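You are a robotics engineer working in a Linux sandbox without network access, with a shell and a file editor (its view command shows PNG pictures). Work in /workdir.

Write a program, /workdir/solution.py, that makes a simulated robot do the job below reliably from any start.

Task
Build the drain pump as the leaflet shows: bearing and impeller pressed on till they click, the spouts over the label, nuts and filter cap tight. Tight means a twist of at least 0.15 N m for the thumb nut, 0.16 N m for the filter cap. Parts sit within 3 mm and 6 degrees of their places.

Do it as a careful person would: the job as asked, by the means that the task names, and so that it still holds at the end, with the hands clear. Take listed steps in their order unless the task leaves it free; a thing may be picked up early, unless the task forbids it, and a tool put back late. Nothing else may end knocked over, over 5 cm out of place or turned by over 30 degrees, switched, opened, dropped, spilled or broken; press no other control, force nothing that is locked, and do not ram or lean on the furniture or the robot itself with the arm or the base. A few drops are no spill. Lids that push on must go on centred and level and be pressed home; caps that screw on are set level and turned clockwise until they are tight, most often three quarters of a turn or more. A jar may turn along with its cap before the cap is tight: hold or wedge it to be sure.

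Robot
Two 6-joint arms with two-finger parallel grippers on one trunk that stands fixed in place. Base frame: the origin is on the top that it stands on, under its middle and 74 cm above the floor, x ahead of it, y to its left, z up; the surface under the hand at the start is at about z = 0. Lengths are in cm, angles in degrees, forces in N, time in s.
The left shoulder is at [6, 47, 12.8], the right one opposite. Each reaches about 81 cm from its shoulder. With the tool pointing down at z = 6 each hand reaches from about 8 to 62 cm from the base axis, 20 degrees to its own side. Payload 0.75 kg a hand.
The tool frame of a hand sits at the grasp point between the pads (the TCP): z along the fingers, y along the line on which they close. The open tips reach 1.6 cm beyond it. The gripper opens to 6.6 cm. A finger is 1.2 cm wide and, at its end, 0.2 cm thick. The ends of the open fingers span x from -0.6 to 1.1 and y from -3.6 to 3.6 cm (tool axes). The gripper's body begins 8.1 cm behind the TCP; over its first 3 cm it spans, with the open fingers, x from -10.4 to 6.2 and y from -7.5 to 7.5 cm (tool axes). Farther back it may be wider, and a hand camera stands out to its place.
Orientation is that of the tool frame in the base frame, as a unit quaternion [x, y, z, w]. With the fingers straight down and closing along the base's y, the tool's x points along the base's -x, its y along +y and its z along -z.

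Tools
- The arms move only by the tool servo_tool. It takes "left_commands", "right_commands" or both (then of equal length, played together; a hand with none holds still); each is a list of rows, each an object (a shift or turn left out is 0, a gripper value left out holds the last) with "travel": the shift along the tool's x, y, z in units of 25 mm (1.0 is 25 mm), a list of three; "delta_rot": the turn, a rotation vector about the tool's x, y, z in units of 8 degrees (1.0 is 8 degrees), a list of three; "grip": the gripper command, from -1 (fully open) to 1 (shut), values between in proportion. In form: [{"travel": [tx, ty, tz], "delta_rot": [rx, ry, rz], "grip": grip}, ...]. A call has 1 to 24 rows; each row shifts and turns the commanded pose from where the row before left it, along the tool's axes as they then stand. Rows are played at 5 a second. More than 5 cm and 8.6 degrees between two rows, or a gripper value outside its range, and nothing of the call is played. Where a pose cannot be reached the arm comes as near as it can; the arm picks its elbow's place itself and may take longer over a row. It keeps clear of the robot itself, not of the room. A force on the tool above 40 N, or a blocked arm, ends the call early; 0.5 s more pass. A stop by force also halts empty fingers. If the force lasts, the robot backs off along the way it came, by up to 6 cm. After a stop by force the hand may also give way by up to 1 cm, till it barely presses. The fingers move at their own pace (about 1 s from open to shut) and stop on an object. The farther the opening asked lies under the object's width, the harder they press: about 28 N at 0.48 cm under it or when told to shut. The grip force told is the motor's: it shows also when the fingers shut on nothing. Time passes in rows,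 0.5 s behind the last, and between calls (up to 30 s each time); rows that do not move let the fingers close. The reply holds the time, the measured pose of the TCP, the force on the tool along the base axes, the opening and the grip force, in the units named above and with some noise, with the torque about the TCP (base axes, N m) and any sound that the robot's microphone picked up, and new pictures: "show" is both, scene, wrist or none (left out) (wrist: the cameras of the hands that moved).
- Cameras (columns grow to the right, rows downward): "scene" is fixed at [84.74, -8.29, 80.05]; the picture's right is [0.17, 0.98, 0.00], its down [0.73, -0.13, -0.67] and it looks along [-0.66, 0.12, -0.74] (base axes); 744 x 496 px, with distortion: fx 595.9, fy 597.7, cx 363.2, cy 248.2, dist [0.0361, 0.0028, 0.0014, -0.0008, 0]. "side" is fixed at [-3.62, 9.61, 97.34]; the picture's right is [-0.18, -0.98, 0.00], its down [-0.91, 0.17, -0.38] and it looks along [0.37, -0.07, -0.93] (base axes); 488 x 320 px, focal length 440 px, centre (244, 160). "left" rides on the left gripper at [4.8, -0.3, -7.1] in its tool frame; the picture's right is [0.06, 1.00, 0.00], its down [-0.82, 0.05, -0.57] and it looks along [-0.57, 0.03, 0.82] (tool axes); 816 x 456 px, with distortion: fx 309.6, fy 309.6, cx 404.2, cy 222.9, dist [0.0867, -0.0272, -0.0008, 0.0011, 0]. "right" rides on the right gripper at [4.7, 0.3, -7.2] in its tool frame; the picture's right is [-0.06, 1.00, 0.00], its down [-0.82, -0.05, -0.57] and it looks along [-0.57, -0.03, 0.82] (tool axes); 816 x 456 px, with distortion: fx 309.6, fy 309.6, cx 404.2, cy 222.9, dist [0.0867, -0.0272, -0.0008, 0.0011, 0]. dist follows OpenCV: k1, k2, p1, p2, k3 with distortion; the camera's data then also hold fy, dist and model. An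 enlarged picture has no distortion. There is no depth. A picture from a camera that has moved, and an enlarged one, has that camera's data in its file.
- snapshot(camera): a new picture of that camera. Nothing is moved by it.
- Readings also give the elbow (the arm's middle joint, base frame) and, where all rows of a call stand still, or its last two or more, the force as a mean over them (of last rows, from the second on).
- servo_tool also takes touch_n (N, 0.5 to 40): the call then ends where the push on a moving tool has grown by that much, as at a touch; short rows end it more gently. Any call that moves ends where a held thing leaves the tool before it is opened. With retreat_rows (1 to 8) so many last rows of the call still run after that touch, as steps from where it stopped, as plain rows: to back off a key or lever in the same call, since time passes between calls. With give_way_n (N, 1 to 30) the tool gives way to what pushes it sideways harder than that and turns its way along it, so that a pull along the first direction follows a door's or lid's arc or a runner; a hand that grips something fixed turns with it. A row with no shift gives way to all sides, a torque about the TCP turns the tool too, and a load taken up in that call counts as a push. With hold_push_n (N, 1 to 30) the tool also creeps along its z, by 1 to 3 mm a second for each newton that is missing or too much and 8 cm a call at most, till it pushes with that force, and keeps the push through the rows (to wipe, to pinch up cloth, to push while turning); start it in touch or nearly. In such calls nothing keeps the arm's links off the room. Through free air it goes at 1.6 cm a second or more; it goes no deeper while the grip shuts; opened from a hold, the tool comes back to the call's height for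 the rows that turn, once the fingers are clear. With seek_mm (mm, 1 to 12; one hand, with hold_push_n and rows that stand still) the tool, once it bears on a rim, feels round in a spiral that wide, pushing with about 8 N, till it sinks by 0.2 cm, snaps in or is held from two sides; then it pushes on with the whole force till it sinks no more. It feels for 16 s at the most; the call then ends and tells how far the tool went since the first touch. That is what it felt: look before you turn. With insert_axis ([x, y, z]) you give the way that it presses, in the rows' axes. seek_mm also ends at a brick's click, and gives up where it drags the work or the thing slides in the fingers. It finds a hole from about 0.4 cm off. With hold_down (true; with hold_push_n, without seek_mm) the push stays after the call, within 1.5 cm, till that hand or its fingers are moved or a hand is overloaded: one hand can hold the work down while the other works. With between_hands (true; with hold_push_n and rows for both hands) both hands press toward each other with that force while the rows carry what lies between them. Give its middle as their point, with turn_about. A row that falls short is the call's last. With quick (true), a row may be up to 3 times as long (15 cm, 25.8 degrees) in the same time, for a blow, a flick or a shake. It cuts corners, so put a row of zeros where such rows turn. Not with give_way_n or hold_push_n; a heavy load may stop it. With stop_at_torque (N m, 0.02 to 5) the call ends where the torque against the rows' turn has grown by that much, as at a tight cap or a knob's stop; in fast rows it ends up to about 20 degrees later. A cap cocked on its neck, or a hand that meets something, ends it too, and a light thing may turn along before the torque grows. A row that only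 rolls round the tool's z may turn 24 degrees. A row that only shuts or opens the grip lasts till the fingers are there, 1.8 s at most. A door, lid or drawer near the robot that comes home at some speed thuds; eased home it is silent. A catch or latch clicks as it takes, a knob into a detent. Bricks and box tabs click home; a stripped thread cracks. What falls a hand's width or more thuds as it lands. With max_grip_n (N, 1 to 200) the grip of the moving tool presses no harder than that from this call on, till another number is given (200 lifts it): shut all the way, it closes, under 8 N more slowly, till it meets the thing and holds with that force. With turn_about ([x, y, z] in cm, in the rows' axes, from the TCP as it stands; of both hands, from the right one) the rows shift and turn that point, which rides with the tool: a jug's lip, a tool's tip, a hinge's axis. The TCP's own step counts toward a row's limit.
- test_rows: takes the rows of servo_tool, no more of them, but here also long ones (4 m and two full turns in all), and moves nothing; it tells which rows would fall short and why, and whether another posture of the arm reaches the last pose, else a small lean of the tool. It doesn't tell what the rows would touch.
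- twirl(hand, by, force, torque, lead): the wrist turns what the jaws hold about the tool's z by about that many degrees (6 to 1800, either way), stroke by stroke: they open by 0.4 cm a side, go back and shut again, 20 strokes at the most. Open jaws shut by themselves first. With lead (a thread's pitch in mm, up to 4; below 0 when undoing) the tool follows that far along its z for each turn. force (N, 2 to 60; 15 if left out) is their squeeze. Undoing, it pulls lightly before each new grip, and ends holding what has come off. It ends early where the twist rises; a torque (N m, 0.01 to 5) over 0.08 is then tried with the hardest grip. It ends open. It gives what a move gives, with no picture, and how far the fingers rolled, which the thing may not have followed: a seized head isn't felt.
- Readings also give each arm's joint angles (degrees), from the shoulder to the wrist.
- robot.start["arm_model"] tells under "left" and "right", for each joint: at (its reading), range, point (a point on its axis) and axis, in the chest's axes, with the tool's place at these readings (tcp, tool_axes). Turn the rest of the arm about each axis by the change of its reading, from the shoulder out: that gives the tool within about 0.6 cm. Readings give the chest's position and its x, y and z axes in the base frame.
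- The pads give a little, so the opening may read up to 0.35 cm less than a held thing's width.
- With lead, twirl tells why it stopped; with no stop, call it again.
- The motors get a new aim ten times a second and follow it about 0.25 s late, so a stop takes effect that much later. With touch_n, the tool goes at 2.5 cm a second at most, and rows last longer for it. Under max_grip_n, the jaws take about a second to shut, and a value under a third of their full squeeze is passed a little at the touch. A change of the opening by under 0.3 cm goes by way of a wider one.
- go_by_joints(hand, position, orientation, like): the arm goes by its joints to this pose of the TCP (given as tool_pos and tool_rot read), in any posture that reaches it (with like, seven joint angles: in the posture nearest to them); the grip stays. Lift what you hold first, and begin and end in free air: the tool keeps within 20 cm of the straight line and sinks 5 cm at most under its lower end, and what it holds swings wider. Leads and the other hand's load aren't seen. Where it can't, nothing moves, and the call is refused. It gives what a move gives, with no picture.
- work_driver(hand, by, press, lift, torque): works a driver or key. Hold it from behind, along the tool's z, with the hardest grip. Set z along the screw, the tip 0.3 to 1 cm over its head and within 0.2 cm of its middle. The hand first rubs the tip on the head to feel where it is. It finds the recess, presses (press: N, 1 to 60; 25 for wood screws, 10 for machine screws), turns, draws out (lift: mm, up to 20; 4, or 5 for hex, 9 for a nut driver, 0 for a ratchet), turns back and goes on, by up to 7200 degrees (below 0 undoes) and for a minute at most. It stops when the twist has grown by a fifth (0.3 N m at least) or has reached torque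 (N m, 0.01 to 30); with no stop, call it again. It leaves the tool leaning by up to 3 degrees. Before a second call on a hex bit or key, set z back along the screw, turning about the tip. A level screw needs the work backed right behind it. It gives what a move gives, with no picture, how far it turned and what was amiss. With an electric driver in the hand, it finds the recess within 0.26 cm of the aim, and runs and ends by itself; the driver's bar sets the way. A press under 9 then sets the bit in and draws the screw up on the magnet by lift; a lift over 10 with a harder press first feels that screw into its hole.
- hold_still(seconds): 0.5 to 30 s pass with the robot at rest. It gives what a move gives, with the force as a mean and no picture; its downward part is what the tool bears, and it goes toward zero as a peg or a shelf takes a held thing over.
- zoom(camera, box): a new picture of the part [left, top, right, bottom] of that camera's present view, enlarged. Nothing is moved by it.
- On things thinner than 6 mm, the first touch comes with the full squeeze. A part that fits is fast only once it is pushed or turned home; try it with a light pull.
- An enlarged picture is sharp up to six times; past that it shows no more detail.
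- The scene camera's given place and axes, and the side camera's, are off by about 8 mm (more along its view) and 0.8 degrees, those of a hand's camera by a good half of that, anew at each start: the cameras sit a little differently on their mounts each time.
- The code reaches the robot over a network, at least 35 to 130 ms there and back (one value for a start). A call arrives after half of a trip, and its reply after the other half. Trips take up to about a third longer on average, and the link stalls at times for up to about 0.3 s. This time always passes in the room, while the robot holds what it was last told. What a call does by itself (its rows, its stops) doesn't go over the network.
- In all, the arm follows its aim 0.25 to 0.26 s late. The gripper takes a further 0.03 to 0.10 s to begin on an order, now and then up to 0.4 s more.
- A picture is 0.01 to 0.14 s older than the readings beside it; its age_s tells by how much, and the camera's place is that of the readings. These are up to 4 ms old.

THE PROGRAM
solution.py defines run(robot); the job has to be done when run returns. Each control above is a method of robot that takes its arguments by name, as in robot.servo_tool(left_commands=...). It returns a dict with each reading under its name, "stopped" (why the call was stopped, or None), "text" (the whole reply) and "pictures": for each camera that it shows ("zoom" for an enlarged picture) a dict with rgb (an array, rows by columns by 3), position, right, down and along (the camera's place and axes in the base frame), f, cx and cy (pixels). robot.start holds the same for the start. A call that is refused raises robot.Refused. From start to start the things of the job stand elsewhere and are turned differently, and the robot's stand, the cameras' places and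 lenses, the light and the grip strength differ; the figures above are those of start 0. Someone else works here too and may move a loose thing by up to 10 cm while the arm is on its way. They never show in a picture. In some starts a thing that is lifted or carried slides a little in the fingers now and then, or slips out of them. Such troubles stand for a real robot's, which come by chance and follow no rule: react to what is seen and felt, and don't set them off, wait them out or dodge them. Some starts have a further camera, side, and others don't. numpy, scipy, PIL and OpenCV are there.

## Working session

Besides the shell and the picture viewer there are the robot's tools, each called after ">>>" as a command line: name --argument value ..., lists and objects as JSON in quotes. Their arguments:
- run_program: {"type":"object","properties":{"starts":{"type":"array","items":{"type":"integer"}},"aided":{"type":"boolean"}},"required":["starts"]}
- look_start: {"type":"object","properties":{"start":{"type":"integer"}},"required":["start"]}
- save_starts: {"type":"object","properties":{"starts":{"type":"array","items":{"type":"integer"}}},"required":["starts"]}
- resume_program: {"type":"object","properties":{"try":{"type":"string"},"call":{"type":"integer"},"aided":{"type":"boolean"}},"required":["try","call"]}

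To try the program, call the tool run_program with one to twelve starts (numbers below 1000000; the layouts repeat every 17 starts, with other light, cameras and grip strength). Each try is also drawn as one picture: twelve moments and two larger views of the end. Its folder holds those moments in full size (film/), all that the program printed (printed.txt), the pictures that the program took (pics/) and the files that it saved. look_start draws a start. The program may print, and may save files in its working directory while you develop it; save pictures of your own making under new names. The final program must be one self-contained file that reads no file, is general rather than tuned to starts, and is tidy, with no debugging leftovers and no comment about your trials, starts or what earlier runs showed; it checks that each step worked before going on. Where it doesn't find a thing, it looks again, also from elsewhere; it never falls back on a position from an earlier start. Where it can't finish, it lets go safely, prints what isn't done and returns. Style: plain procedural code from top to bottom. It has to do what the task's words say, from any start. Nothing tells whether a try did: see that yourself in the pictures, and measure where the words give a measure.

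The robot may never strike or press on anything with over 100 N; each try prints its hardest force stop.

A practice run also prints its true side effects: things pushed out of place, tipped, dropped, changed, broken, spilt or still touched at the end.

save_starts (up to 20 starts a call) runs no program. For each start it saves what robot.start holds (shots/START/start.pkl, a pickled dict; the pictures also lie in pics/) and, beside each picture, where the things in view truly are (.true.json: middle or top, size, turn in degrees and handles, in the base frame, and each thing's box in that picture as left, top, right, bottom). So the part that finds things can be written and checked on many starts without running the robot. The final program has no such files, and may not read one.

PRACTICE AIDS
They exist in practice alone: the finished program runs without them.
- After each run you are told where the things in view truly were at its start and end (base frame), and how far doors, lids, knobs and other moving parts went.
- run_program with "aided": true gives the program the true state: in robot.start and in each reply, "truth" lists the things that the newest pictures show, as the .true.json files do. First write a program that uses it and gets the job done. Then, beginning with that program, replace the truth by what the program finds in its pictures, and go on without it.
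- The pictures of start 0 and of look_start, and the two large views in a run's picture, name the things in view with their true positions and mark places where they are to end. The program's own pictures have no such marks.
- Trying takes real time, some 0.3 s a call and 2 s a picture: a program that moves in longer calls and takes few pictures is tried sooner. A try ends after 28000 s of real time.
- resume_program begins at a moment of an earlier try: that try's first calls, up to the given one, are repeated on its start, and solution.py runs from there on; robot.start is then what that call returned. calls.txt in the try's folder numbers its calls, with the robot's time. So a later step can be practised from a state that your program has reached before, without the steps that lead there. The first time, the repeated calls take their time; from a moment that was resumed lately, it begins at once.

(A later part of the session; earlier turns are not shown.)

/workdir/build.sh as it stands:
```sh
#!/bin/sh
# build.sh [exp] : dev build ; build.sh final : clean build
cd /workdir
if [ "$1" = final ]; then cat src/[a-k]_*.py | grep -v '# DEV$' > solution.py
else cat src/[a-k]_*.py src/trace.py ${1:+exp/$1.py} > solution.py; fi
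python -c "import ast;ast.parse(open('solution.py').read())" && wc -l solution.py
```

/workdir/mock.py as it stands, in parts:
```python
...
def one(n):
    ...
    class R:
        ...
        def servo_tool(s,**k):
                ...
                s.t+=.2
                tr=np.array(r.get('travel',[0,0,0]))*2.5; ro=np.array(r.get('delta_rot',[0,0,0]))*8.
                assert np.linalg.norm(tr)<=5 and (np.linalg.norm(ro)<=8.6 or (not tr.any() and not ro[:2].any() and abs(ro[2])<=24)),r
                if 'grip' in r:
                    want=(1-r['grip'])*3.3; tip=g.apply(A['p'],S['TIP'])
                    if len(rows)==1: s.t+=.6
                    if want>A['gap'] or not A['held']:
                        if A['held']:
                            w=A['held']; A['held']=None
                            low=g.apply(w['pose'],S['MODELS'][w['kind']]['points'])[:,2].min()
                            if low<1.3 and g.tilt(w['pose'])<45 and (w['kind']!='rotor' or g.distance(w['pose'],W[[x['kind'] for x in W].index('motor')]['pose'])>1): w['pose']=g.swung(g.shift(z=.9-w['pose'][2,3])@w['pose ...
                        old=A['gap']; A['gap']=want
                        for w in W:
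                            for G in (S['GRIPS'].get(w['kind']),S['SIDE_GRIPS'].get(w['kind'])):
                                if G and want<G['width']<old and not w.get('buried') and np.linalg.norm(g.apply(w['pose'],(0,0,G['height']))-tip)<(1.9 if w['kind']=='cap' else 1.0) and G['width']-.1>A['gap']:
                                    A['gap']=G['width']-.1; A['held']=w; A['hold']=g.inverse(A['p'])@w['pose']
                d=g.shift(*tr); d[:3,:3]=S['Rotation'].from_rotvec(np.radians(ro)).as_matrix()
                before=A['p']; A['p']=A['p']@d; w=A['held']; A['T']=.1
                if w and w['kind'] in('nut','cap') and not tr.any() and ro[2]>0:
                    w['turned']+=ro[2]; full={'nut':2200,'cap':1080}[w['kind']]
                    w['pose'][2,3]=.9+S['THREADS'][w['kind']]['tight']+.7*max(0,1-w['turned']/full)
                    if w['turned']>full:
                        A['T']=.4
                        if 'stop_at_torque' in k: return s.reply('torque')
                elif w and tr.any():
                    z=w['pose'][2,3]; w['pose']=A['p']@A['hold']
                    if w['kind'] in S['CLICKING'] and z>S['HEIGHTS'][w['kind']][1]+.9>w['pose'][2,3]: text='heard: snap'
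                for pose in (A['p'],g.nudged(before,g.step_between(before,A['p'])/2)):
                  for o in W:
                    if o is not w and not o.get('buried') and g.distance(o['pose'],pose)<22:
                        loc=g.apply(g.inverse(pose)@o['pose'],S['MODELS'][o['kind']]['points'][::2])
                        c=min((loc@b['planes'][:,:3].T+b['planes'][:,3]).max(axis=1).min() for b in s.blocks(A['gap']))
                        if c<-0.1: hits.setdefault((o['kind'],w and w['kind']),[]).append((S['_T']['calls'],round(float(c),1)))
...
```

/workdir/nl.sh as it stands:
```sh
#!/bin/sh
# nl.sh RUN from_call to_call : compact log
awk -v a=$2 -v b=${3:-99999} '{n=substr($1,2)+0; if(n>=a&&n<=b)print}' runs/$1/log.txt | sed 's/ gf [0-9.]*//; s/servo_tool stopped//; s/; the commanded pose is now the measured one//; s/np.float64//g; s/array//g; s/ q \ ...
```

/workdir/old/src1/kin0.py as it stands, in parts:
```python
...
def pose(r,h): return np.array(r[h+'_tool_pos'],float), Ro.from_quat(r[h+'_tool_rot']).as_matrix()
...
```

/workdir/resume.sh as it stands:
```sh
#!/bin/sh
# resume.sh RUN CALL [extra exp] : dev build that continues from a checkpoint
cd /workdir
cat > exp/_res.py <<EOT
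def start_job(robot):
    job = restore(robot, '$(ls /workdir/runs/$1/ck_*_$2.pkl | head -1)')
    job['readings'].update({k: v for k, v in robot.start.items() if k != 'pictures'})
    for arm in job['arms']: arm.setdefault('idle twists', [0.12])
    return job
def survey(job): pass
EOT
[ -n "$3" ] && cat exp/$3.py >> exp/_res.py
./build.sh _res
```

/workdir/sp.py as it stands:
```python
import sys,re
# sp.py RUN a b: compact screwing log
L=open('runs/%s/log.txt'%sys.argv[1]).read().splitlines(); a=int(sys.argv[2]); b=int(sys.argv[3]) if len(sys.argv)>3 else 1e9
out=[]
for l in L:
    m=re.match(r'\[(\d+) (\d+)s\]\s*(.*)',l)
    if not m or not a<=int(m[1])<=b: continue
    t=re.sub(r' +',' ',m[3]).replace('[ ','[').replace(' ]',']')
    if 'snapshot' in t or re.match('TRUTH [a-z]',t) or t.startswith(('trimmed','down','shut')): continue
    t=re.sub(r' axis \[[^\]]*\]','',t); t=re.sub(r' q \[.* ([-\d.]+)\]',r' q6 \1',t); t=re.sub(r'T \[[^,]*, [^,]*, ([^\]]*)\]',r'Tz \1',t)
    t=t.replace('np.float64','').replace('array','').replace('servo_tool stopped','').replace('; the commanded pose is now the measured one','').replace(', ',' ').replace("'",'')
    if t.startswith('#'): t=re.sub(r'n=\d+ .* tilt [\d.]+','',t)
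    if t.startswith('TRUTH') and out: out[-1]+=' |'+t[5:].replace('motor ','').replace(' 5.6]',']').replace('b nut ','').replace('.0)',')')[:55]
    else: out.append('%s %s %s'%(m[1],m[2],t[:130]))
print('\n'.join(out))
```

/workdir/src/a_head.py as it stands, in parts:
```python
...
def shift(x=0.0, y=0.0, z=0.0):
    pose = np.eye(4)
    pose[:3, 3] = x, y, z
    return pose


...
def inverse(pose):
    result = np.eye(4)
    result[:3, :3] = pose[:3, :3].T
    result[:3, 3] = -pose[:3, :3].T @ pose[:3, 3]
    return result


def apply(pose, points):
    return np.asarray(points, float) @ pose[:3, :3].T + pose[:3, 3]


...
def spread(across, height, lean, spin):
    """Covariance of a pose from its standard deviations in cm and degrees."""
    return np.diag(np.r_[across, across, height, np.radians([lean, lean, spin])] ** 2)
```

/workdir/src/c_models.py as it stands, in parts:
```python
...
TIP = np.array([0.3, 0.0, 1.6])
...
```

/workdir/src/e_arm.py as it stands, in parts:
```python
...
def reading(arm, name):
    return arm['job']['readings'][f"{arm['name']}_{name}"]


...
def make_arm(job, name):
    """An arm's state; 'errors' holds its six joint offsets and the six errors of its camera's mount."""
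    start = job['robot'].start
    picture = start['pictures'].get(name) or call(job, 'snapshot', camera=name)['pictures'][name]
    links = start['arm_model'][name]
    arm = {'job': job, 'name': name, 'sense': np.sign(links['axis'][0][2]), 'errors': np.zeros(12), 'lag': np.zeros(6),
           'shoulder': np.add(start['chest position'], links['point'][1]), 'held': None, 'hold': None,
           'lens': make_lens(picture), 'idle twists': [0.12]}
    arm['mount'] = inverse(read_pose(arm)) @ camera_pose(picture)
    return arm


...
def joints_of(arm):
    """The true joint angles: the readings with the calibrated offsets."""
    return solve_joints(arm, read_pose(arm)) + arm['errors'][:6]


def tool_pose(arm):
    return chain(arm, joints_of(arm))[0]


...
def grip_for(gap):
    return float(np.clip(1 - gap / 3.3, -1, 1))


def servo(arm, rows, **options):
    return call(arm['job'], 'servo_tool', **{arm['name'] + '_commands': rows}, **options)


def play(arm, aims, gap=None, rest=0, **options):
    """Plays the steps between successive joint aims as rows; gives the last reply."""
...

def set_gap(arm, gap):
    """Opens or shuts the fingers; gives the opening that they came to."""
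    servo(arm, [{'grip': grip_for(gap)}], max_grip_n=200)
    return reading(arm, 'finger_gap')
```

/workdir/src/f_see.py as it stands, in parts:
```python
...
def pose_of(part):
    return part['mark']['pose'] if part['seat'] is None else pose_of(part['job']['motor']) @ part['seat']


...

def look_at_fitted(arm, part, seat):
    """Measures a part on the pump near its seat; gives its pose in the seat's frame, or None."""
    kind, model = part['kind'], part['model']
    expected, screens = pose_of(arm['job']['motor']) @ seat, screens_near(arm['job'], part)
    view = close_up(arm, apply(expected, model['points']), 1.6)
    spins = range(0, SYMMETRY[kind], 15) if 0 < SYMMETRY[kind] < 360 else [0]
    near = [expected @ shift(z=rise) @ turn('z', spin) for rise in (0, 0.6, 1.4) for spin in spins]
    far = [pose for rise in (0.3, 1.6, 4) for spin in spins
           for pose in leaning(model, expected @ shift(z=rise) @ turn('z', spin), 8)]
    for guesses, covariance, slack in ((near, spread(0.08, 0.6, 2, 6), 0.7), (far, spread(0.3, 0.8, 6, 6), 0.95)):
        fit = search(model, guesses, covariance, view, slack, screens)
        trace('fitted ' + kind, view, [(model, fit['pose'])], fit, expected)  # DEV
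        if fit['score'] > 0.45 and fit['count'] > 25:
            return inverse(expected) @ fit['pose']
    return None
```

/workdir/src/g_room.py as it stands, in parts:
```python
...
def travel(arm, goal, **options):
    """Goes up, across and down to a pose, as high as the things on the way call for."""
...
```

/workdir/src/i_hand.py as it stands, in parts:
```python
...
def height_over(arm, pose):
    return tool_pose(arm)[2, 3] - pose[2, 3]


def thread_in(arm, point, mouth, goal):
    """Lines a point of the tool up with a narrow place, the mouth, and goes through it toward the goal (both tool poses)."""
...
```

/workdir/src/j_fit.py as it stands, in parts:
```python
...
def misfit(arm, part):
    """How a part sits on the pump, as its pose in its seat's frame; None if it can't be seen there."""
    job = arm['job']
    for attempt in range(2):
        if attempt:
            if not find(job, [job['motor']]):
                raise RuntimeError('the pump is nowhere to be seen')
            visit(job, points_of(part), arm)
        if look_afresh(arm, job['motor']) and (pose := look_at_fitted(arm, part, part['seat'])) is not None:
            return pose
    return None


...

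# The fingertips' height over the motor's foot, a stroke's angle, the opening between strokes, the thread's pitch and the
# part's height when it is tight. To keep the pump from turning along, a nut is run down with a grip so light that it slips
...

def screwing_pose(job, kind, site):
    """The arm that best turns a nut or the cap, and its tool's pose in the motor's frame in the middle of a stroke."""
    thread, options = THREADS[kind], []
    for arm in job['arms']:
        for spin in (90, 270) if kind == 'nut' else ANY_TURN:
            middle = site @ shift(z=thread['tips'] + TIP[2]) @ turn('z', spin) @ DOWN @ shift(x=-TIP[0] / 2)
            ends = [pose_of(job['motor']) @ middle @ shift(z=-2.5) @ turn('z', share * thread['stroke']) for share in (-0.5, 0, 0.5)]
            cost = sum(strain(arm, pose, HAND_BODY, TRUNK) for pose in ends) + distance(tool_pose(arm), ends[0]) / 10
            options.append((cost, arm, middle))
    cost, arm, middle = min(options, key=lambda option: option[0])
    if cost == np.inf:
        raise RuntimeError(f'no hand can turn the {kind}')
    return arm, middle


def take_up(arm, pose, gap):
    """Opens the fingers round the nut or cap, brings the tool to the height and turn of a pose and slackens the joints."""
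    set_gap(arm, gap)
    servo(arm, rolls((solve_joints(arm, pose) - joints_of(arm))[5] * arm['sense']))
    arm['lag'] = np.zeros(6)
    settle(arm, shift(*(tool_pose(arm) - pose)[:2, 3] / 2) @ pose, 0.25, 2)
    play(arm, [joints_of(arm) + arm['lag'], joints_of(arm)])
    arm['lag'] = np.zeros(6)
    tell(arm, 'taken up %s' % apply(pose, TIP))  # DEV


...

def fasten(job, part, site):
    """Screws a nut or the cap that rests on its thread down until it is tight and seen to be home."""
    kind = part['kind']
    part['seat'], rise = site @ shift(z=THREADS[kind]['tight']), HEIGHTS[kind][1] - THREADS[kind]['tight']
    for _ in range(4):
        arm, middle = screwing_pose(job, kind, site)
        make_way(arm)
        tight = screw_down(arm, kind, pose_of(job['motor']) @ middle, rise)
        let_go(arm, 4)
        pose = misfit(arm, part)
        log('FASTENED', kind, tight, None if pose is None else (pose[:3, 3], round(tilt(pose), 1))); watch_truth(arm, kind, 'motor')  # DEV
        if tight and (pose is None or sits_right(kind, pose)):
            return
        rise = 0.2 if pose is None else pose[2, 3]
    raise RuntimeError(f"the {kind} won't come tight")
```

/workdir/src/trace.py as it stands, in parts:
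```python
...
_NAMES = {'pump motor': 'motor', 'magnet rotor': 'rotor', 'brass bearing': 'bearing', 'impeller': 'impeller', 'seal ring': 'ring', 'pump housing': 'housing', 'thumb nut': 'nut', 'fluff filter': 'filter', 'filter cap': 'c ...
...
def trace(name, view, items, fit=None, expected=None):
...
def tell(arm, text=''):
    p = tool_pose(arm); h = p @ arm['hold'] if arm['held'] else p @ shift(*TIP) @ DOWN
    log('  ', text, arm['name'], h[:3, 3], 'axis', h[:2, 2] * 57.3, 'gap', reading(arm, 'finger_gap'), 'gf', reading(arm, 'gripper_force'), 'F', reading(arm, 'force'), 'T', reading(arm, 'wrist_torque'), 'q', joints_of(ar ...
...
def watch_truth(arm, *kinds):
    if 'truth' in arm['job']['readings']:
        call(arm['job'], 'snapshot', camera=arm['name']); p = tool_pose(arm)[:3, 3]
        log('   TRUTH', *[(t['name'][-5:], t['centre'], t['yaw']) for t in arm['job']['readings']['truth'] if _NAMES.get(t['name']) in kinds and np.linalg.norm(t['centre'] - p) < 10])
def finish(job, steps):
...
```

```bash
cd /workdir && python sp.py 019_start7 331 630 | sed 's/ right//; s/ left//; s/ q6 [-0-9.]*//' | cut -c1-150
```

```text
332 477 first [28.7 0.88 9.78] gap 2.03 gf 29.40 F [4.1 10.3 7.7] Tz 0.11
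337 482 taken up [28.38 1.15 9.91] [28.6 1.16 9.98] gap 2.84 gf 0.00 F [-0.4 -2.2 -0.9] Tz -0.04
338 487 spin [28.75 1.13 10.] gap 2.06 gf 6.20 F [2.2 5.2 3.9] Tz 0.13 | ([22.5 -1.2] 163) ([28.3 1.1 10.2] 45)
340 493 spin [28.71 1.2 9.94] gap 2.15 gf 7.50 F [-4.5 -9.7 -0.4] Tz 0.12 | ([22.6 -1.2] 163) ([28.4 1.1 10.2] -118)
342 498 spin [28.75 1.2 9.9] gap 2.15 gf 8.20 F [0.4 1.6 0.8] Tz 0.12 | ([22.6 -1.2] 163) ([28.4 1.1 10.1] 60)
344 504 spin [28.66 1.17 9.83] gap 2.12 gf 8.20 F [1.4 4.9 3.0] Tz 0.11 | ([22.7 -1.3] 163) ([28.5 1.0 10.1] -124)
346 509 spin [28.8 1.14 9.86] gap 2.15 gf 8.50 F [-1.8 -3.5 -0.6] Tz 0.11 | ([22.7 -1.3] 163) ([28.5 1.0 10.0] 62)
348 514 spin [28.71 1.21 9.85] gap 2.15 gf 8.60 F [2.0 2.8 1.2] Tz 0.13 | ([22.7 -1.3] 163) ([28.5 1.0 10.0] -120)
350 520 spin [28.75 1.19 9.88] gap 2.09 gf 8.00 F [0.0 -1.7 -0.9] Tz 0.1 | ([22.7 -1.3] 163) ([28.5 1.0 10.0] 88)
352 526 !  in row 24 (right hand): the held thing the tool []
352 526 spin [28.65 1.13 9.9] gap 2.09 gf 2.80 F [-4.1 -8.5 -0.2] Tz 0.02 | ([22.7 -1.3] 162) ([28.5 0.9 9.9] -99)
358 531 taken up [28.38 0.88 9.91] [28.69 0.87 10.05] gap 2.78 gf 0.00 F [-3.2 -7.0 -3.1] Tz -0.02
360 534 tighten -0.01 [28.74 0.93 10.11] gap 2.09 gf 28.60 F [3.7 6.0 11.4] Tz 0.1
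361 535 tighten -0.01 [28.73 0.96 10.1] gap 2.09 gf 28.90 F [-1.9 -4.3 6.3] Tz 0.1
362 536 tighten 0.00 [28.73 1.05 10.09] gap 2.09 gf 29.00 F [2.9 4.7 13.7] Tz 0.11
363 537 tighten -0.02 [28.73 1.08 10.08] gap 2.09 gf 29.20 F [2.6 6.4 11.7] Tz 0.09
364 538 tighten 0.01 [28.73 1.11 10.08] gap 2.09 gf 28.80 F [2.8 4.3 10.0] Tz 0.12
365 540 tighten -0.03 [28.73 1.16 10.07] gap 2.09 gf 29.20 F [3.1 6.5 10.9] Tz 0.08
368 543 #095 motor s=0.76  d [0.6 -0.03 -0.02 0.12 -0.18 1.88]
369 543 #096 fitted nut s=0.75  d [0.04 -0.03 0.23 0.1 0.36 0.]
369 543 FASTENED nut False (([0.04 0.03 0.23]) (0.4)) | ([28.6 1.1 9.9] -134)
376 552 straddle [28.91 1.09 9.91] [28.79 1.08 9.81] gap 3.80 gf 0.00 F [7.8 15.2 1.9] Tz 0.07
382 558 taken up [28.93 1.29 9.91] [29. 1.31 10.2] gap 2.81 gf 0.10 F [4.0 8.3 2.2] Tz 0.01
383 563 spin [28.87 1.25 10.12] gap 2.06 gf 6.40 F [5.8 11.7 6.8] Tz 0.08 | ([22.8 -1.2] 163) ([28.6 1.1 9.8] 47)
385 568 spin [28.86 1.2 9.83] gap 2.15 gf 7.80 F [5.6 8.3 4.5] Tz 0.08 | ([22.9 -1.3] 163) ([28.6 1.0 9.8] -146)
387 574 spin [28.81 1.25 9.84] gap 2.06 gf 6.30 F [3.9 6.7 0.9] Tz 0.15 | ([22.9 -1.3] 163) ([28.6 1.1 9.7] 47)
389 579 spin [28.67 1.26 9.91] gap 2.09 gf 7.00 F [-2.2 -3.7 0.0] Tz 0.14 | ([22.9 -1.3] 163) ([28.7 1.0 9.7] -123)
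391 585 spin [28.31 1.43 9.99] gap 2.09 gf 1.90 F [0.4 0.3 0.9] Tz 0.42 | ([23.3 0.0] 153) ([21.2 -4.0 9.7] -69) ([29.3 1.3 9.7]
396 589 taken up [28.94 1.01 9.91] [29.01 1.04 9.97] gap 2.78 gf 0.00 F [2.9 6.7 0.4] Tz -0.12
398 592 tighten -0.01 [28.94 0.95 9.97] gap 1.77 gf 28.60 F [-1.0 -3.2 6.1] Tz 0.1
399 593 tighten 0.10 [28.87 1.1 9.97] gap 1.71 gf 29.60 F [2.0 4.6 14.0] Tz 0.2
400 594 tighten 0.19 [28.81 1.16 9.93] gap 1.65 gf 29.30 F [-3.9 -8.3 4.6] Tz 0.3
401 595 tighten 0.15 [28.78 1.29 9.92] gap 1.65 gf 28.70 F [2.0 3.1 15.4] Tz 0.26
402 596 !  in row 3 (right hand): the held thing the tool []
402 596 tighten -0.16 [28.39 1.61 9.55] gap 0.00 gf 22.90 F [-3.1 -7.1 -0.8] Tz -0.05
403 598 tighten 0.04 [28.37 1.88 9.5] gap 0.00 gf 22.70 F [3.6 8.3 9.7] Tz 0.15
406 601 #097 motor s=0.18  d [0.85 0.72 -0.06 -0.47 -0.18 -1.69]
407 601 #098 rough motor s=0.81  d [1.03 1.34 -0. 0.04 -0.15 -8.93]
408 601 #099 motor s=0.78  d [1.04 1.34 -0.01 0.03 -0.16 -8.91]
409 601 #100 fitted nut s=0.72  d [0.01 -0.05 0.04 -0.47 0.61 -0.]
409 601 FASTENED nut False (([0.05 0.01 0.04]) (0.8)) | ([21.7 -3.9 9.7] -68) ([29.7 1.5 9.7] -150)
414 608 straddle [30.08 1.59 9.91] [30.06 1.55 9.93] gap 3.80 gf 0.00 F [8.5 15.9 1.1] Tz 0.13
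418 612 taken up [30.13 1.78 9.91] [30.06 1.72 10.] gap 2.78 gf 0.20 F [2.7 3.5 -1.4] Tz 0.08
419 618 !  in row 24 (right hand): the held thing the tool []
419 618 spin [29.39 2.02 10.14] gap 2.03 gf 0.20 F [1.3 2.0 0.6] Tz -0.1 | ([23.8 0.0] 149) ([30.0 0.9 9.7] -157)
425 623 taken up [30.09 1.51 9.91] [28.95 2.06 10.17] gap 2.84 gf 0.10 F [-1.5 3.0 4.3] Tz -0.15
429 627 #101 motor s=0.16  d [0.1 -0.72 0.13 -0.34 0.96 -2.21]
430 627 #102 rough motor s=0.80  d [1.57 -0.95 -0.02 -0.06 -0.15 14.89]
431 627 #103 motor s=0.76  d [1.58 -0.95 -0.01 -0.04 -0.18 14.87]
432 627 #104 fitted nut s=0.78  d [0.02 -0.03 0.06 -0.39 0.33 -0.]
432 627 FASTENED nut False (([0.03 0.01 0.06]) (0.5)) | ([31.0 2.0 9.7] -137)
439 636 straddle [31.36 2.02 9.91] [31.52 1.96 9.79] gap 3.80 gf 0.10 F [9.3 17.5 3.0] Tz 0.09
445 642 taken up [31.36 2.22 9.91] [31.32 1.92 9.69] gap 2.78 gf 0.20 F [0.0 -0.7 -2.6] Tz -0.01
446 648 !  in row 24 (right hand): the held thing the tool []
446 648 spin [30.68 2.31 9.99] gap 1.83 gf 0.20 F [1.6 4.7 1.7] Tz -0.12 | ([25.8 -0.7] 166) ([24.7 -5.0 9.7] -56) ([31.4 2.0 9.7
451 651 taken up [31.4 1.95 9.91] [31.23 2.04 10.03] gap 2.78 gf 0.20 F [3.0 7.1 2.6] Tz 0.0
453 654 tighten -0.01 [31.38 1.97 10.] gap 1.94 gf 29.10 F [-1.3 -4.0 5.7] Tz 0.1
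454 655 tighten 0.04 [31.25 2.11 9.94] gap 1.86 gf 28.70 F [3.6 5.3 13.9] Tz 0.15
455 656 tighten 0.10 [31.08 2.1 9.94] gap 1.80 gf 28.60 F [0.3 -0.6 9.5] Tz 0.2
456 658 tighten -0.03 [31.01 2.24 9.94] gap 1.74 gf 28.00 F [0.4 3.2 4.0] Tz 0.08
457 659 !  in row 3 (right hand): the held thing the tool []
457 659 tighten -0.12 [30.44 2.55 9.54] gap 0.00 gf 22.30 F [-0.4 -3.4 -1.4] Tz -0.01
458 660 tighten 0.51 [30.46 2.67 9.55] gap 0.00 gf 22.90 F [6.7 10.6 12.5] Tz 0.61
461 664 #105 motor s=0.39  d [0.48 0.96 0.07 0.74 0.46 0.32]
462 664 #106 rough motor s=0.76  d [0.61 0.81 0.03 0.04 -0.17 -6.09]
463 664 #107 motor s=0.74  d [0.61 0.82 0.03 0.06 -0.16 -6.05]
464 664 #108 fitted nut s=0.68  d [0.02 -0.02 0.06 -0.26 0.65 -0.]
464 664 FASTENED nut True (([0.02 0.02 0.06]) (0.7)) | ([26.0 0.0] 163) ([31.8 2.3 9.7] -150)
465 664 CHECKPOINT nut real 1266 cpu 15
475 664 #109 found nut s=0.80 
477 675 VISIT [43.43 9.15 1.97] [37.41 19.54 16.65]
478 675 #110 rough collar s=0.32  d [0.36 0.8 0.38 -1.63 0.18 -1.1]
479 675 #111 collar s=0.78  d [0.52 1.02 0.1 0.03 0.9 -1.25]
480 675 #112 rough nut s=0.79  d [0.36 0.96 -0.24 1.05 -0.22 -0.28]
481 675 #113 nut s=0.78  d [0.37 0.94 -0.25 1.25 -0.34 -0.31]
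481 675 FIT nut
483 678 #114 nut s=0.80  d [0.02 -0.08 -0.07 0.09 0.19 -0.09]
489 688 #115 held nut s=0.75  d [0.03 -0.06 -0.08 0.36 0.1 0.03]
490 688 #116 motor s=0.74  d [0.02 0.09 -0.05 -0.03 -0.45 -0.26]
493 693 entered -0.14 [23.07 5.06 10.04] gap 2.03 gf 28.80 F [1.0 -4.9 7.3] Tz -0.02
494 711 ! servo_tool None [the tool went since the first touch: [-0.31 0.37 -0.09]]
494 711 sought -0.77 [22.74 5.46 9.41] gap 2.03 gf 29.20 F [3.1 0.5 11.1] Tz -0.16
495 712 pressed -0.11 [22.75 5.43 9.38] gap 2.03 gf 29.40 F [1.3 3.1 20.1] Tz -0.14
498 715 #117 motor s=0.71  d [-0.44 0.26 -0.06 0.01 -0.31 -0.47]
499 715 #118 fitted nut s=0.74  d [0.02 -0. 0. 0.12 0.45 0.]
499 715 MISFIT nut felt [-0.06 0.34 -0.12] seen (([0.02 -0.02 0.]) (0.5))
502 720 straddle [22.49 5.63 9.88] [22.47 5.62 9.79] gap 3.83 gf 0.00 F [3.2 -8.5 0.6] Tz 0.05
504 723 first [22.58 5.69 9.71] gap 2.09 gf 29.30 F [0.9 -6.7 6.7] Tz 0.09
507 726 taken up [22.68 5.71 9.88] [22.65 5.74 9.67] gap 2.78 gf 0.00 F [0.6 -1.1 1.4] Tz 0.09
508 731 spin [22.63 5.83 9.58] gap 2.15 gf 8.90 F [-1.0 3.4 -0.2] Tz 0.13 | ([25.5 0.3] 162) ([24.1 -4.0 9.7] -60) ([22.1 5.5 10.2
510 737 spin [22.66 5.92 9.57] gap 2.15 gf 8.80 F [-2.1 1.4 -0.3] Tz 0.1 | ([25.5 0.4] 162) ([24.1 -3.9 9.7] -60) ([22.1 5.6 10.2
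512 742 spin [22.67 5.86 9.7] gap 2.15 gf 9.00 F [0.0 -2.3 -0.8] Tz 0.07 | ([25.5 0.4] 162) ([24.1 -3.9 9.7] -61) ([22.1 5.6 10.2
514 748 spin [22.7 5.91 9.71] gap 2.15 gf 8.60 F [0.6 -2.7 1.6] Tz 0.09 | ([25.5 0.4] 161) ([24.1 -3.9 9.7] -61) ([22.1 5.6 10.1
516 754 spin [22.69 5.99 9.73] gap 2.15 gf 8.60 F [0.9 -1.9 0.8] Tz 0.07 | ([25.5 0.4] 161) ([24.0 -3.9 9.7] -61) ([22.1 5.6 10.1
518 759 spin [22.72 5.99 9.83] gap 2.09 gf 9.20 F [-1.5 3.4 0.2] Tz 0.06 | ([25.5 0.4] 161) ([24.0 -3.8 9.7] -61) ([22.2 5.7 10.0
520 764 spin [22.72 6. 9.85] gap 2.15 gf 8.40 F [-2.1 4.0 0.6] Tz 0.09 | ([25.4 0.4] 161) ([24.0 -3.8 9.7] -62) ([22.2 5.7 10.0
522 770 spin [22.71 5.95 9.85] gap 2.12 gf 8.50 F [0.6 -1.3 0.2] Tz 0.08 | ([25.4 0.4] 161) ([24.0 -3.8 9.7] -62) ([22.1 5.7 10.0
524 776 spin [22.71 5.99 9.87] gap 2.09 gf 8.20 F [-0.1 0.1 -0.3] Tz 0.08 | ([25.4 0.4] 161) ([24.0 -3.8 9.7] -62) ([22.2 5.7 9.9]
526 781 spin [22.71 5.94 9.88] gap 2.12 gf 8.80 F [0.4 -0.6 0.0] Tz 0.04 | ([25.4 0.4] 161) ([23.9 -3.8 9.7] -62) ([22.1 5.7 9.9]
528 787 spin [22.68 5.95 9.89] gap 2.12 gf 9.20 F [1.3 -2.8 0.7] Tz 0.06 | ([25.4 0.4] 161) ([23.9 -3.9 9.7] -62) ([22.1 5.7 9.8]
530 793 spin [22.72 5.97 9.9] gap 2.15 gf 8.60 F [-2.1 3.6 0.1] Tz 0.06 | ([25.4 0.4] 160) ([23.9 -3.8 9.7] -62) ([22.2 5.7 9.8]
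534 796 taken up [22.44 5.57 9.88] [22.53 5.82 9.9] gap 2.84 gf 0.10 F [0.3 -1.5 -1.1] Tz -0.12
536 798 tighten 0.05 [22.57 5.82 9.9] gap 2.00 gf 29.00 F [0.5 -1.1 10.7] Tz 0.13
537 800 tighten 0.02 [22.58 5.82 9.9] gap 2.00 gf 29.00 F [0.2 -0.2 7.9] Tz 0.1
538 801 tighten -0.01 [22.6 5.83 9.89] gap 2.00 gf 29.30 F [0.8 -2.0 10.3] Tz 0.07
539 802 tighten 0.01 [22.62 5.84 9.89] gap 2.00 gf 29.10 F [1.2 -2.1 10.0] Tz 0.09
540 803 tighten 0.03 [22.62 5.83 9.9] gap 2.00 gf 28.60 F [1.3 -2.4 8.5] Tz 0.11
541 804 tighten -0.01 [22.64 5.83 9.89] gap 2.00 gf 28.60 F [0.7 -2.1 10.1] Tz 0.07
544 808 #119 motor s=0.75  d [-0.06 0.06 -0.03 -0.08 -0.26 -2.02]
545 808 #120 fitted nut s=0.79  d [0.03 0.03 0.14 0.3 0.26 0.]
545 808 FASTENED nut False (([0.04 0.  0.14]) (0.4)) | ([22.1 5.6 9.8] -66)
549 814 straddle [22.57 5.84 9.88] [22.62 5.78 10.03] gap 3.80 gf 0.00 F [2.0 -5.0 0.3] Tz 0.07
553 818 taken up [22.76 5.92 9.88] [22.81 5.94 10.02] gap 2.78 gf 0.00 F [2.5 -3.8 -0.2] Tz 0.09
554 824 spin [22.7 5.96 9.89] gap 2.15 gf 9.00 F [1.8 -3.8 -0.1] Tz 0.08 | ([25.4 0.4] 160) ([23.9 -3.9 9.7] -62) ([22.1 5.7 9.7]
556 830 spin [22.7 5.91 9.89] gap 2.06 gf 8.90 F [3.1 -5.3 -0.2] Tz 0.11 | ([25.4 0.4] 160) ([23.9 -3.9 9.7] -62) ([22.1 5.7 9.7]
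558 836 spin [22.65 6.08 9.89] gap 2.12 gf 8.50 F [0.1 -0.9 -0.1] Tz 0.23 | ([25.4 0.3] 160) ([23.8 -3.9 9.7] -62) ([22.1 5.7 9.7]
560 841 spin [22.7 6.13 9.94] gap 1.45 gf 3.30 F [0.1 -0.5 -0.6] Tz 0.09 | ([25.5 -0.6] 161) ([22.2 4.7 9.7] -47) ([31.3 1.4 9.7]
566 847 taken up [22.52 5.79 9.88] [22.06 5.72 9.93] gap 2.84 gf 0.60 F [-5.0 4.5 -1.2] Tz 0.03
570 851 #121 motor s=0.66  d [0.72 -1.48 0.02 -0.27 -0.61 -0.12]
571 851 #122 fitted nut s=0.78  d [0.05 0.03 0.02 0.85 0.38 0.]
571 851 FASTENED nut False (([0.06 -0.01 0.02]) (0.9)) | ([22.8 4.2 9.7] -47)
577 858 straddle [23.26 4.38 9.88] [23.24 4.46 9.64] gap 3.80 gf 0.00 F [3.3 -10.3 -0.7] Tz 0.06
582 863 taken up [23.44 4.45 9.88] [23.52 4.47 10.1] gap 2.81 gf 0.00 F [1.6 -5.4 -0.2] Tz 0.0
583 869 spin [23.46 4.43 10.11] gap 2.09 gf 8.30 F [-0.3 -1.4 0.2] Tz 0.18 | ([26.1 -1.1] 160) ([24.5 -5.3 9.7] -62) ([22.9 4.3 9.7
585 874 spin [23.44 4.52 10.07] gap 2.06 gf 8.60 F [-0.2 -0.3 0.0] Tz 0.18 | ([26.1 -1.1] 160) ([24.5 -5.3 9.7] -63) ([22.9 4.3 9.7
590 878 taken up [23.21 4.32 9.88] [23.26 4.56 9.85] gap 2.75 gf 0.10 F [-1.4 4.1 -1.2] Tz 0.04
592 881 tighten 0.06 [23.34 4.47 9.83] gap 2.06 gf 29.10 F [-1.6 4.5 5.9] Tz 0.14
593 882 tighten -0.08 [23.41 4.41 9.78] gap 2.03 gf 28.90 F [0.2 -0.4 12.6] Tz 0.0
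594 884 tighten 0.24 [23.47 4.37 9.76] gap 2.00 gf 28.70 F [-1.7 1.4 6.0] Tz 0.32
595 885 tighten 0.25 [23.48 4.32 9.73] gap 2.03 gf 29.00 F [0.6 -2.5 11.7] Tz 0.33
598 889 #123 motor s=0.73  d [-0.02 0.06 -0.08 0.06 -0.08 -1.4]
599 889 #124 fitted nut s=0.80  d [0.03 0.02 0.03 0.61 -0.06 0.]
599 889 FASTENED nut True (([0.04 -0.01 0.03]) (0.6)) | ([22.9 4.3 9.7] -54)
600 889 CHECKPOINT filter real 1779 cpu 23
600 889 FIT filter
602 892 #125 filter s=0.79  d [0.01 -0.03 0.03 0.07 0.44 0.39]
608 902 #126 held filter s=0.72  d [-0. 0.02 -0.02 0.53 0.22 0.1]
609 902 #127 motor s=0.74  d [-0.04 -0. -0.06 -0.07 -0.07 0.26]
612 907 entered -1.15 [26.88 0.12 11.89] gap 0.38 gf 29.00 F [5.5 -11.1 1.4] Tz 0.07
613 910 pressed -0.01 [26.94 0.05 8.93] gap 0.38 gf 28.70 F [2.1 -3.2 1.1] Tz 0.1
616 912 #128 motor s=0.75  d [0.02 -0. -0.04 -0.01 -0.09 0.1]
617 912 #129 fitted filter s=0.69  d [0.01 0.01 -0.24 0.71 -0.49 134.42]
617 912 MISFIT filter felt [-0.02 0.02 -0.01] seen (([-0.01 -0.01 -0.24]) (0.8))
617 912 CHECKPOINT cap real 1812 cpu 25
617 912 FIT cap
620 919 #130 cap s=0.73  d [0. -0.09 0.08 -0.2 0.1 -0.15]
629 935 #131 held cap s=0.50  d [-0.05 -0.07 0.04 -0.23 0.02 -1.14]
630 935 #132 motor s=0.78  d [0.01 -0.01 0.02 -0.11 -0.52 -0.34]
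```

```bash
cd /workdir && python sp.py 019_start7 631 700 | sed 's/ right//; s/ left//; s/ ([^()]* 9.7[^()]*)//g' | cut -c1-150; grep "TRUTH.*r cap" runs/019_start7/log.txt | grep -o "^\[[0-9]*\|'r cap'[^)]*" | tr '\n' ' ' | cut -c1-900
```

```text
634 940 entered -0.37 [26.86 0.03 12.68] gap 5.68 gf 28.10 F [5.1 15.0 3.6] Tz -0.12 q6 -4.1
635 942 pressed -0.01 [26.87 0.05 12.68] gap 5.68 gf 28.40 F [4.9 12.4 6.6] Tz -0.08 q6 -4.1
638 944 #133 motor s=0.76  d [-0.01 -0.03 0. -0.18 -0.29 -0.13]
639 944 #134 fitted cap s=0.60  d [-0.05 0.01 -0.01 -0.02 0.66 150.6]
639 944 MISFIT cap felt [0.04 0.05 -0.02] seen (([0.05 0.01 -0.01]) (0.5))
642 950 straddle [26.86 -0.07 13.4] [26.89 -0.13 13.27] gap 6.61 gf 0.10 F [6.7 15.5 2.9] Tz 0.01 q6 -2.8
644 953 first [26.85 -0.07 13.22] gap 5.68 gf 29.00 F [5.2 9.7 5.3] Tz 0.11 q6 33.
649 958 taken up [26.74 0.4 13.4] [26.93 0.45 13.37] gap 6.61 gf 0.00 F [4.9 8.5 2.4] Tz 0.04 q6 106.6
650 962 !  in row 10 (right hand): the torque grew by the amount asked []
650 962 spin [28.86 -0.31 9.17] gap 6.61 gf 0.10 F [-0.9 -2.6 -1.3] Tz 0.07 q6 -89.7 | ([25.8 -0.9] 161) (r cap [26.1 0.1 14.6] 96)
656 968 taken up [26.94 -0.09 13.4] [27.91 -0.11 12.72] gap 6.61 gf 0.10 F [7.5 15.1 -4.9] Tz 0.06 q6 -18.4
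658 971 tighten 0.07 [27.32 0.37 12.45] gap 5.63 gf 28.20 F [4.7 14.0 5.0] Tz 0.17 q6 -12.9
659 972 tighten 0.10 [27.2 0.4 12.36] gap 5.63 gf 28.50 F [0.7 5.5 5.2] Tz 0.2 q6 -6.9
660 973 tighten -0.03 [27.02 0.45 12.17] gap 5.60 gf 28.20 F [-1.6 1.3 7.3] Tz 0.08 q6 -0.9
661 974 tighten 0.04 [26.94 0.6 12.07] gap 5.60 gf 27.60 F [-3.0 0.5 4.6] Tz 0.15 q6 5.4
662 976 tighten 0.04 [26.77 0.6 11.96] gap 5.60 gf 27.20 F [-4.5 -5.4 7.3] Tz 0.14 q6 10.9
663 977 tighten 0.05 [26.62 0.85 11.71] gap 5.54 gf 26.30 F [-2.2 4.1 7.8] Tz 0.16 q6 16.8
666 980 #135 motor s=0.17  d [0.22 -0.47 0.09 -0.21 -0.59 -0.34]
667 980 #136 rough motor s=0.20  d [0.3 1.05 0.01 -0.16 0.64 -24.87]
668 980 #137 motor s=0.19  d [-0.77 0.96 0.23 -0.01 0.42 -24.64]
668 980 LOSE motor [26.95 0.05 0.9]
678 980 #138 found motor s=0.38 
679 1003 VISIT [27.69 -0.2 6.4] [23.86 -5.92 19.28]
680 1003 #139 rough motor s=0.31  d [-0.88 1.61 0.1 -0.9 -0.87 0.82]
681 1003 #140 motor s=0.32  d [-0.89 1.47 0.23 -1.41 -1.89 1.92]
682 1003 #141 collar s=0.31  d [-0.03 -0.07 -0.01 0.31 -0.26 -7.85]
683 1003 #142 rough motor s=0.31  d [-0.85 1.61 -0.05 -1.22 -0.58 0.57]
684 1003 #143 motor s=0.36  d [-0.75 1.38 0.05 -2.19 -1.11 0.42]
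684 1003 LOSE motor [26.71 -0.28 1.17]
685 1007 VISIT [23. -5. 2.] [21.85 -12. 17.84]
689 1007 #144 cell 23 -5
689 1007 #145 cell 23 5
689 1007 #146 cell 33 5
689 1007 #147 cell 43 -15
689 1007 #148 found motor s=0.50 
690 1007 #149 motor s=0.64  d [0.04 -0.01 -0.02 -0.04 0.02 0.08]
691 1017 VISIT [26.02 1.16 14.07] [22.54 -4.77 20.93]
692 1017 #150 motor s=0.75  d [-0.01 0.02 -0.03 -0.15 -0.41 0.02]
693 1017 #151 fitted cap s=0.62  d [-0.02 0.05 0.73 -0.25 0.06 67.54]
693 1017 FASTENED cap False (([0.05 -0.01 0.73]) (0.1)) | (r cap [25.4 1.1 14.6] 6)
[625 [634 [639 [651 'r cap', [26.1, 0.1, 14.6], 96.0 [694 'r cap', [25.4, 1.1, 14.6], 6.0 [710 'r cap', [25.5, 2.2, 14.6], -24.0 [723 'r cap', [25.6, 2.2, 14.6], -26.0 [735 'r cap', [26.2, 2.6, 14.5], -55.0 [754 'r cap', [25.5, 1.5, 14.5], -128.0 [768 'r cap', [28.0, -0.7, 14.3], -6.0 
```

```bash
cd /workdir && grep -h "straddle\|open \|pressed turn" runs/014_start7/printed.txt runs/013_start7/printed.txt | sed 's/axis.*gap/gap/; s/ q .*//' | cut -c1-140 | head -14; cat runs/019_start7/calls.txt | sed -n 193,198p; ls runs/019_start7
```

```text
[310 514s]    straddle [25.01 -2.97 13.29] right [25.09 -3.03 13.21] gap 6.61 gf 0.10 F [2.2, 2.4, 3.0] T [-0.05, 0.06, 0.06]
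[312 519s]    pressed turn right [24.56 -2.64 12.96] gap 5.65 gf 29.00 F [0.7, 4.3, 13.9] T [-0.18, 0.25, 0.09]
[313 520s]    open right [24.51 -2.74 12.22] gap 6.61 gf 0.00 F [-0.2, 2.0, 2.8] T [-0.08, 0.07, 0.06]
[318 530s]    straddle [25.03 -2.94 13.29] right [24.96 -2.9  13.37] gap 6.61 gf 0.00 F [3.4, 8.1, 2.1] T [-0.08, 0.02, -0.1]
[320 536s]    pressed turn right [24.72 -2.71 13.17] gap 5.57 gf 28.50 F [1.9, -1.1, 10.4] T [-0.51, 0.04, 0.11]
[321 538s]    open right [24.59 -2.51 12.58] gap 6.61 gf 0.00 F [0.8, 1.8, 3.3] T [0.05, -0.1, 0.1]
[327 548s]    straddle [25.   -2.95 13.29] right [24.99 -2.96 13.27] gap 6.61 gf 0.10 F [-0.5, 0.4, 2.1] T [0.01, -0.07, -0.11]
[329 553s]    pressed turn right [24.76 -2.9  13.12] gap 5.54 gf 28.70 F [-0.1, 0.8, 0.0] T [-0.03, 0.03, -0.39]
[330 554s]    open right [24.77 -2.9  13.12] gap 6.61 gf 0.10 F [0.7, 0.4, 0.2] T [-0.08, -0.01, -0.06]
[335 562s]    straddle [25.09 -2.88 13.3 ] right [25.12 -2.84 13.48] gap 6.61 gf 0.10 F [0.3, 1.4, 3.5] T [-0.1, -0.03, -0.08]
[337 564s]    pressed turn right [24.99 -2.64 13.46] gap 5.65 gf 29.00 F [0.5, 4.2, 0.4] T [0.1, 0.1, -0.4]
[338 565s]    open right [24.98 -2.86 13.45] gap 6.61 gf 0.10 F [-2.4, -6.0, -1.9] T [0.13, 0.03, -0.07]
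[258 412s]    straddle [25.03 -3.05 13.69] right [25.04 -3.   13.76] gap 6.61 gf 0.10 F [5.3, 11.9, 1.6] T [-0.08, 0.07, -0.06]
[260 418s]    pressed turn right [24.56 -2.72 13.59] gap 5.68 gf 29.10 F [1.1, 2.5, 10.1] T [-0.66, 0.04, 0.12]
193 253.9 s servo_tool
194 254.9 s servo_tool
195 255.7 s servo_tool
196 256.6 s servo_tool
197 257.6 s servo_tool
198 258.4 s servo_tool
calls.txt
ck_cap_617.pkl
ck_filter_600.pkl
ck_nut_170.pkl
ck_nut_296.pkl
ck_nut_465.pkl
film
film.png
log.txt
pics
printed.txt
solution.py
tr
trace.pkl
```

```bash
cd /workdir
cat > ed.py <<'EOF'
def sub(f,a,b,n=1):
    f='/workdir/src/'+f+'.py'; s=open(f).read(); assert s.count(a)>=1,(f,a); assert n==0 or s.count(a)==1,('many',f,a); open(f,'w').write(s.replace(a,b))
def between(f,a,b,new):
    f='/workdir/src/'+f+'.py'; s=open(f).read(); i=s.index(a); j=s.index(b,i+1) if b else len(s); open(f,'w').write(s[:i]+new+s[j:])
EOF
python - <<'EOF'
from ed import *
sub('e_arm',", 'idle twists': [0.12]}","}")
sub('f_see',"def look_at_fitted(arm, part, seat):","def look_at_fitted(arm, part, doubt=0.08):")
sub('f_see',"expected, screens = pose_of(arm['job']['motor']) @ seat, screens_near","expected, screens = pose_of(part), screens_near")
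sub('f_see',"spread(0.08, 0.6, 2, 6)","spread(doubt, 0.6, 2, 6)")
sub('j_fit',"look_at_fitted(arm, part, part['seat'])","look_at_fitted(arm, part)")
between('j_fit',"# The fingertips' height over","def screwing_pose",'''# The fingertips' height over the motor's foot, a stroke's angle, the opening between strokes, how far the hand is aimed
# down to keep the pump from turning along, the thread's pitch, and the part's height when it is tight.
THREADS = {'nut': {'tips': 9.0, 'stroke': 90, 'opening': 2.8, 'press': 1.1, 'pitch': 0.1, 'tight': 8.02},
           'cap': {'tips': 12.6, 'stroke': 200, 'opening': 6.6, 'press': 0.8, 'pitch': 0.3, 'tight': 10.9}}
SNUG_TWIST, TIGHT_TWIST = 0.08, 0.19


def rolls(angle, step=23.5, gap=None):
    count = int(np.ceil(abs(angle) / step))
    rows = [{'delta_rot': [0, 0, angle / count / 8]} for _ in range(count)]
    return rows if gap is None else [rows[0] | {'grip': grip_for(gap)}] + rows[1:]


def slide(offset):
    return [{'travel': (np.asarray(offset) / 2.5).tolist()}]


''')
between('j_fit',"def take_up","def fasten",'''def pressed_stroke(arm, thread, lead_in, idle):
    """Turns on in short steps while pressing the pump down; gives the greatest twist, or goes back if the part is still loose."""
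    rows, turned, twists = lead_in + [{'grip': 1}, {}] + slide((0, 0, thread['press'])), 0, [0.0]
    while max(twists) < TIGHT_TWIST + 0.05 and turned < (64 if max(twists) < SNUG_TWIST else 88):
        angle = 16 if max(twists) < SNUG_TWIST else 6
        stopped = servo(arm, rows + rolls(angle, 8))['stopped']
        if stopped or reading(arm, 'finger_gap') < thread['opening'] - 1.3:
            return None
        rows, turned = [], turned + angle
        twists.append(reading(arm, 'wrist_torque')[2] - idle)
        tell(arm, 'step %.2f' % twists[-1])  # DEV
        if sum(twist > TIGHT_TWIST for twist in twists) > 1:
            break
    if max(twists) < SNUG_TWIST:
        servo(arm, slide((0, 0, -thread['press'])) + [{}] + rolls(-turned, gap=thread['opening']))
    return max(twists)


def screw_down(arm, part, middle, rise):
    """Turns a nut or the cap that is rise too high clockwise, in strokes about a pose of the tool; tells whether it came tight."""
    thread = THREADS[part['kind']]
    travel(arm, shift(z=2.5) @ middle, gap=thread['opening'] + 1)
    thread_in(arm, TIP, shift(z=1.3 if part['kind'] == 'nut' else 2.1) @ middle, middle)
    tell(arm, 'straddle %s' % apply(middle, TIP))  # DEV
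    slacken(arm)
    servo(arm, rolls(-thread['stroke'] / 2, gap=thread['opening']))
    stroke = rolls(thread['stroke'], gap=0) + [{}] + rolls(-thread['stroke'], gap=thread['opening'])
    loose, idle, pressed = 360 * rise / thread['pitch'], [], 0
    while pressed < 10:
        idle.append(-reading(arm, 'wrist_torque')[2])
        seen = look_at_fitted(arm, part, 0.3)
        if seen is None:
            return False
        offset = np.r_[(inverse(tool_pose(arm)) @ pose_of(part) @ seen)[:2, 3] - TIP[:2] / 2, height_over(arm, middle)]
        tell(arm, 'offset %s' % offset); watch_truth(arm, part['kind'], 'motor')  # DEV
        if np.abs(offset).max() > 0.9:
            return False
        strokes = int(min(loose // thread['stroke'], 23 // len(stroke))) if pressed else 0
        if strokes > 0:
            loose -= strokes * thread['stroke']
            if servo(arm, slide(0.6 * offset) + stroke * strokes, stop_at_torque=0.05)['stopped']:
                return False
        else:
            twist = pressed_stroke(arm, thread, slide(0.6 * offset), np.median(idle))
            if twist is None or twist >= SNUG_TWIST:
                return twist is not None and twist > TIGHT_TWIST
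            loose, pressed = loose - 64, pressed + 1
    return False


''')
sub('j_fit',"screw_down(arm, kind, pose_of","screw_down(arm, part, pose_of")
sub('j_fit',"rise = 0.2 if pose is None else pose[2, 3]","rise = 0.0 if pose is None else pose[2, 3] - 0.06")
sub('e_arm',"def set_gap(arm, gap):",'''def slacken(arm):
    """Aims the joints at where they stand, so that the hand doesn't creep on when it is shaken."""
    play(arm, [joints_of(arm) + arm['lag'], joints_of(arm)])
    arm['lag'] = np.zeros(6)


def set_gap(arm, gap):''')
EOF
sed -i "s/    for arm in job\['arms'\]: arm.setdefault('idle twists', \[0.12\])//" resume.sh
sed -i "s/A\['T'\]=.1$/A['T']=.1*np.sign(ro[2]) if ro[2] else A['T']/; s/full={'nut':2200/full={'nut':2300/" mock.py
python - <<'EOF'
s=open('/workdir/src/trace.py').read()
s=s.replace("""if _NAMES.get(t['name']) in kinds and np.linalg.norm(t['centre'] - p) < 10]""","""if _NAMES.get(t['name']) in kinds and np.linalg.norm((t['centre'] - p)[:2]) < (10 if 'motor' in t['name'] else 4)]""")
open('/workdir/src/trace.py','w').write(s)
EOF
./build.sh && python mock.py 7
```

```text
1737 solution.py
Stopped because the nut won't come tight. Not done: nut, nut, nut, filter, cap.
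7 calls 259 t 321 cpu 8 visits 6 reloc ['motor'] hits {('motor', None): (6, 133, -0.1), ('housing', 'nut'): (7, 207, -0.2), ('nut', None): (6, 230, -0.1)}
```

```bash
cd /workdir && sed -i "s/elif w and tr.any():/elif w and tr.any() and not w.get('on'):/; s/w=A\['held'\]; A\['held'\]=None/w=A['held']; A['held']=None; w['on']=w['pose'][2,3]>8/" mock.py && python mock.py 7
```

```text
7 calls 431 t 599 cpu 14 visits 6 reloc ['motor'] hits {('motor', None): (6, 133, -0.1), ('housing', 'nut'): (4, 207, -0.1)}
```

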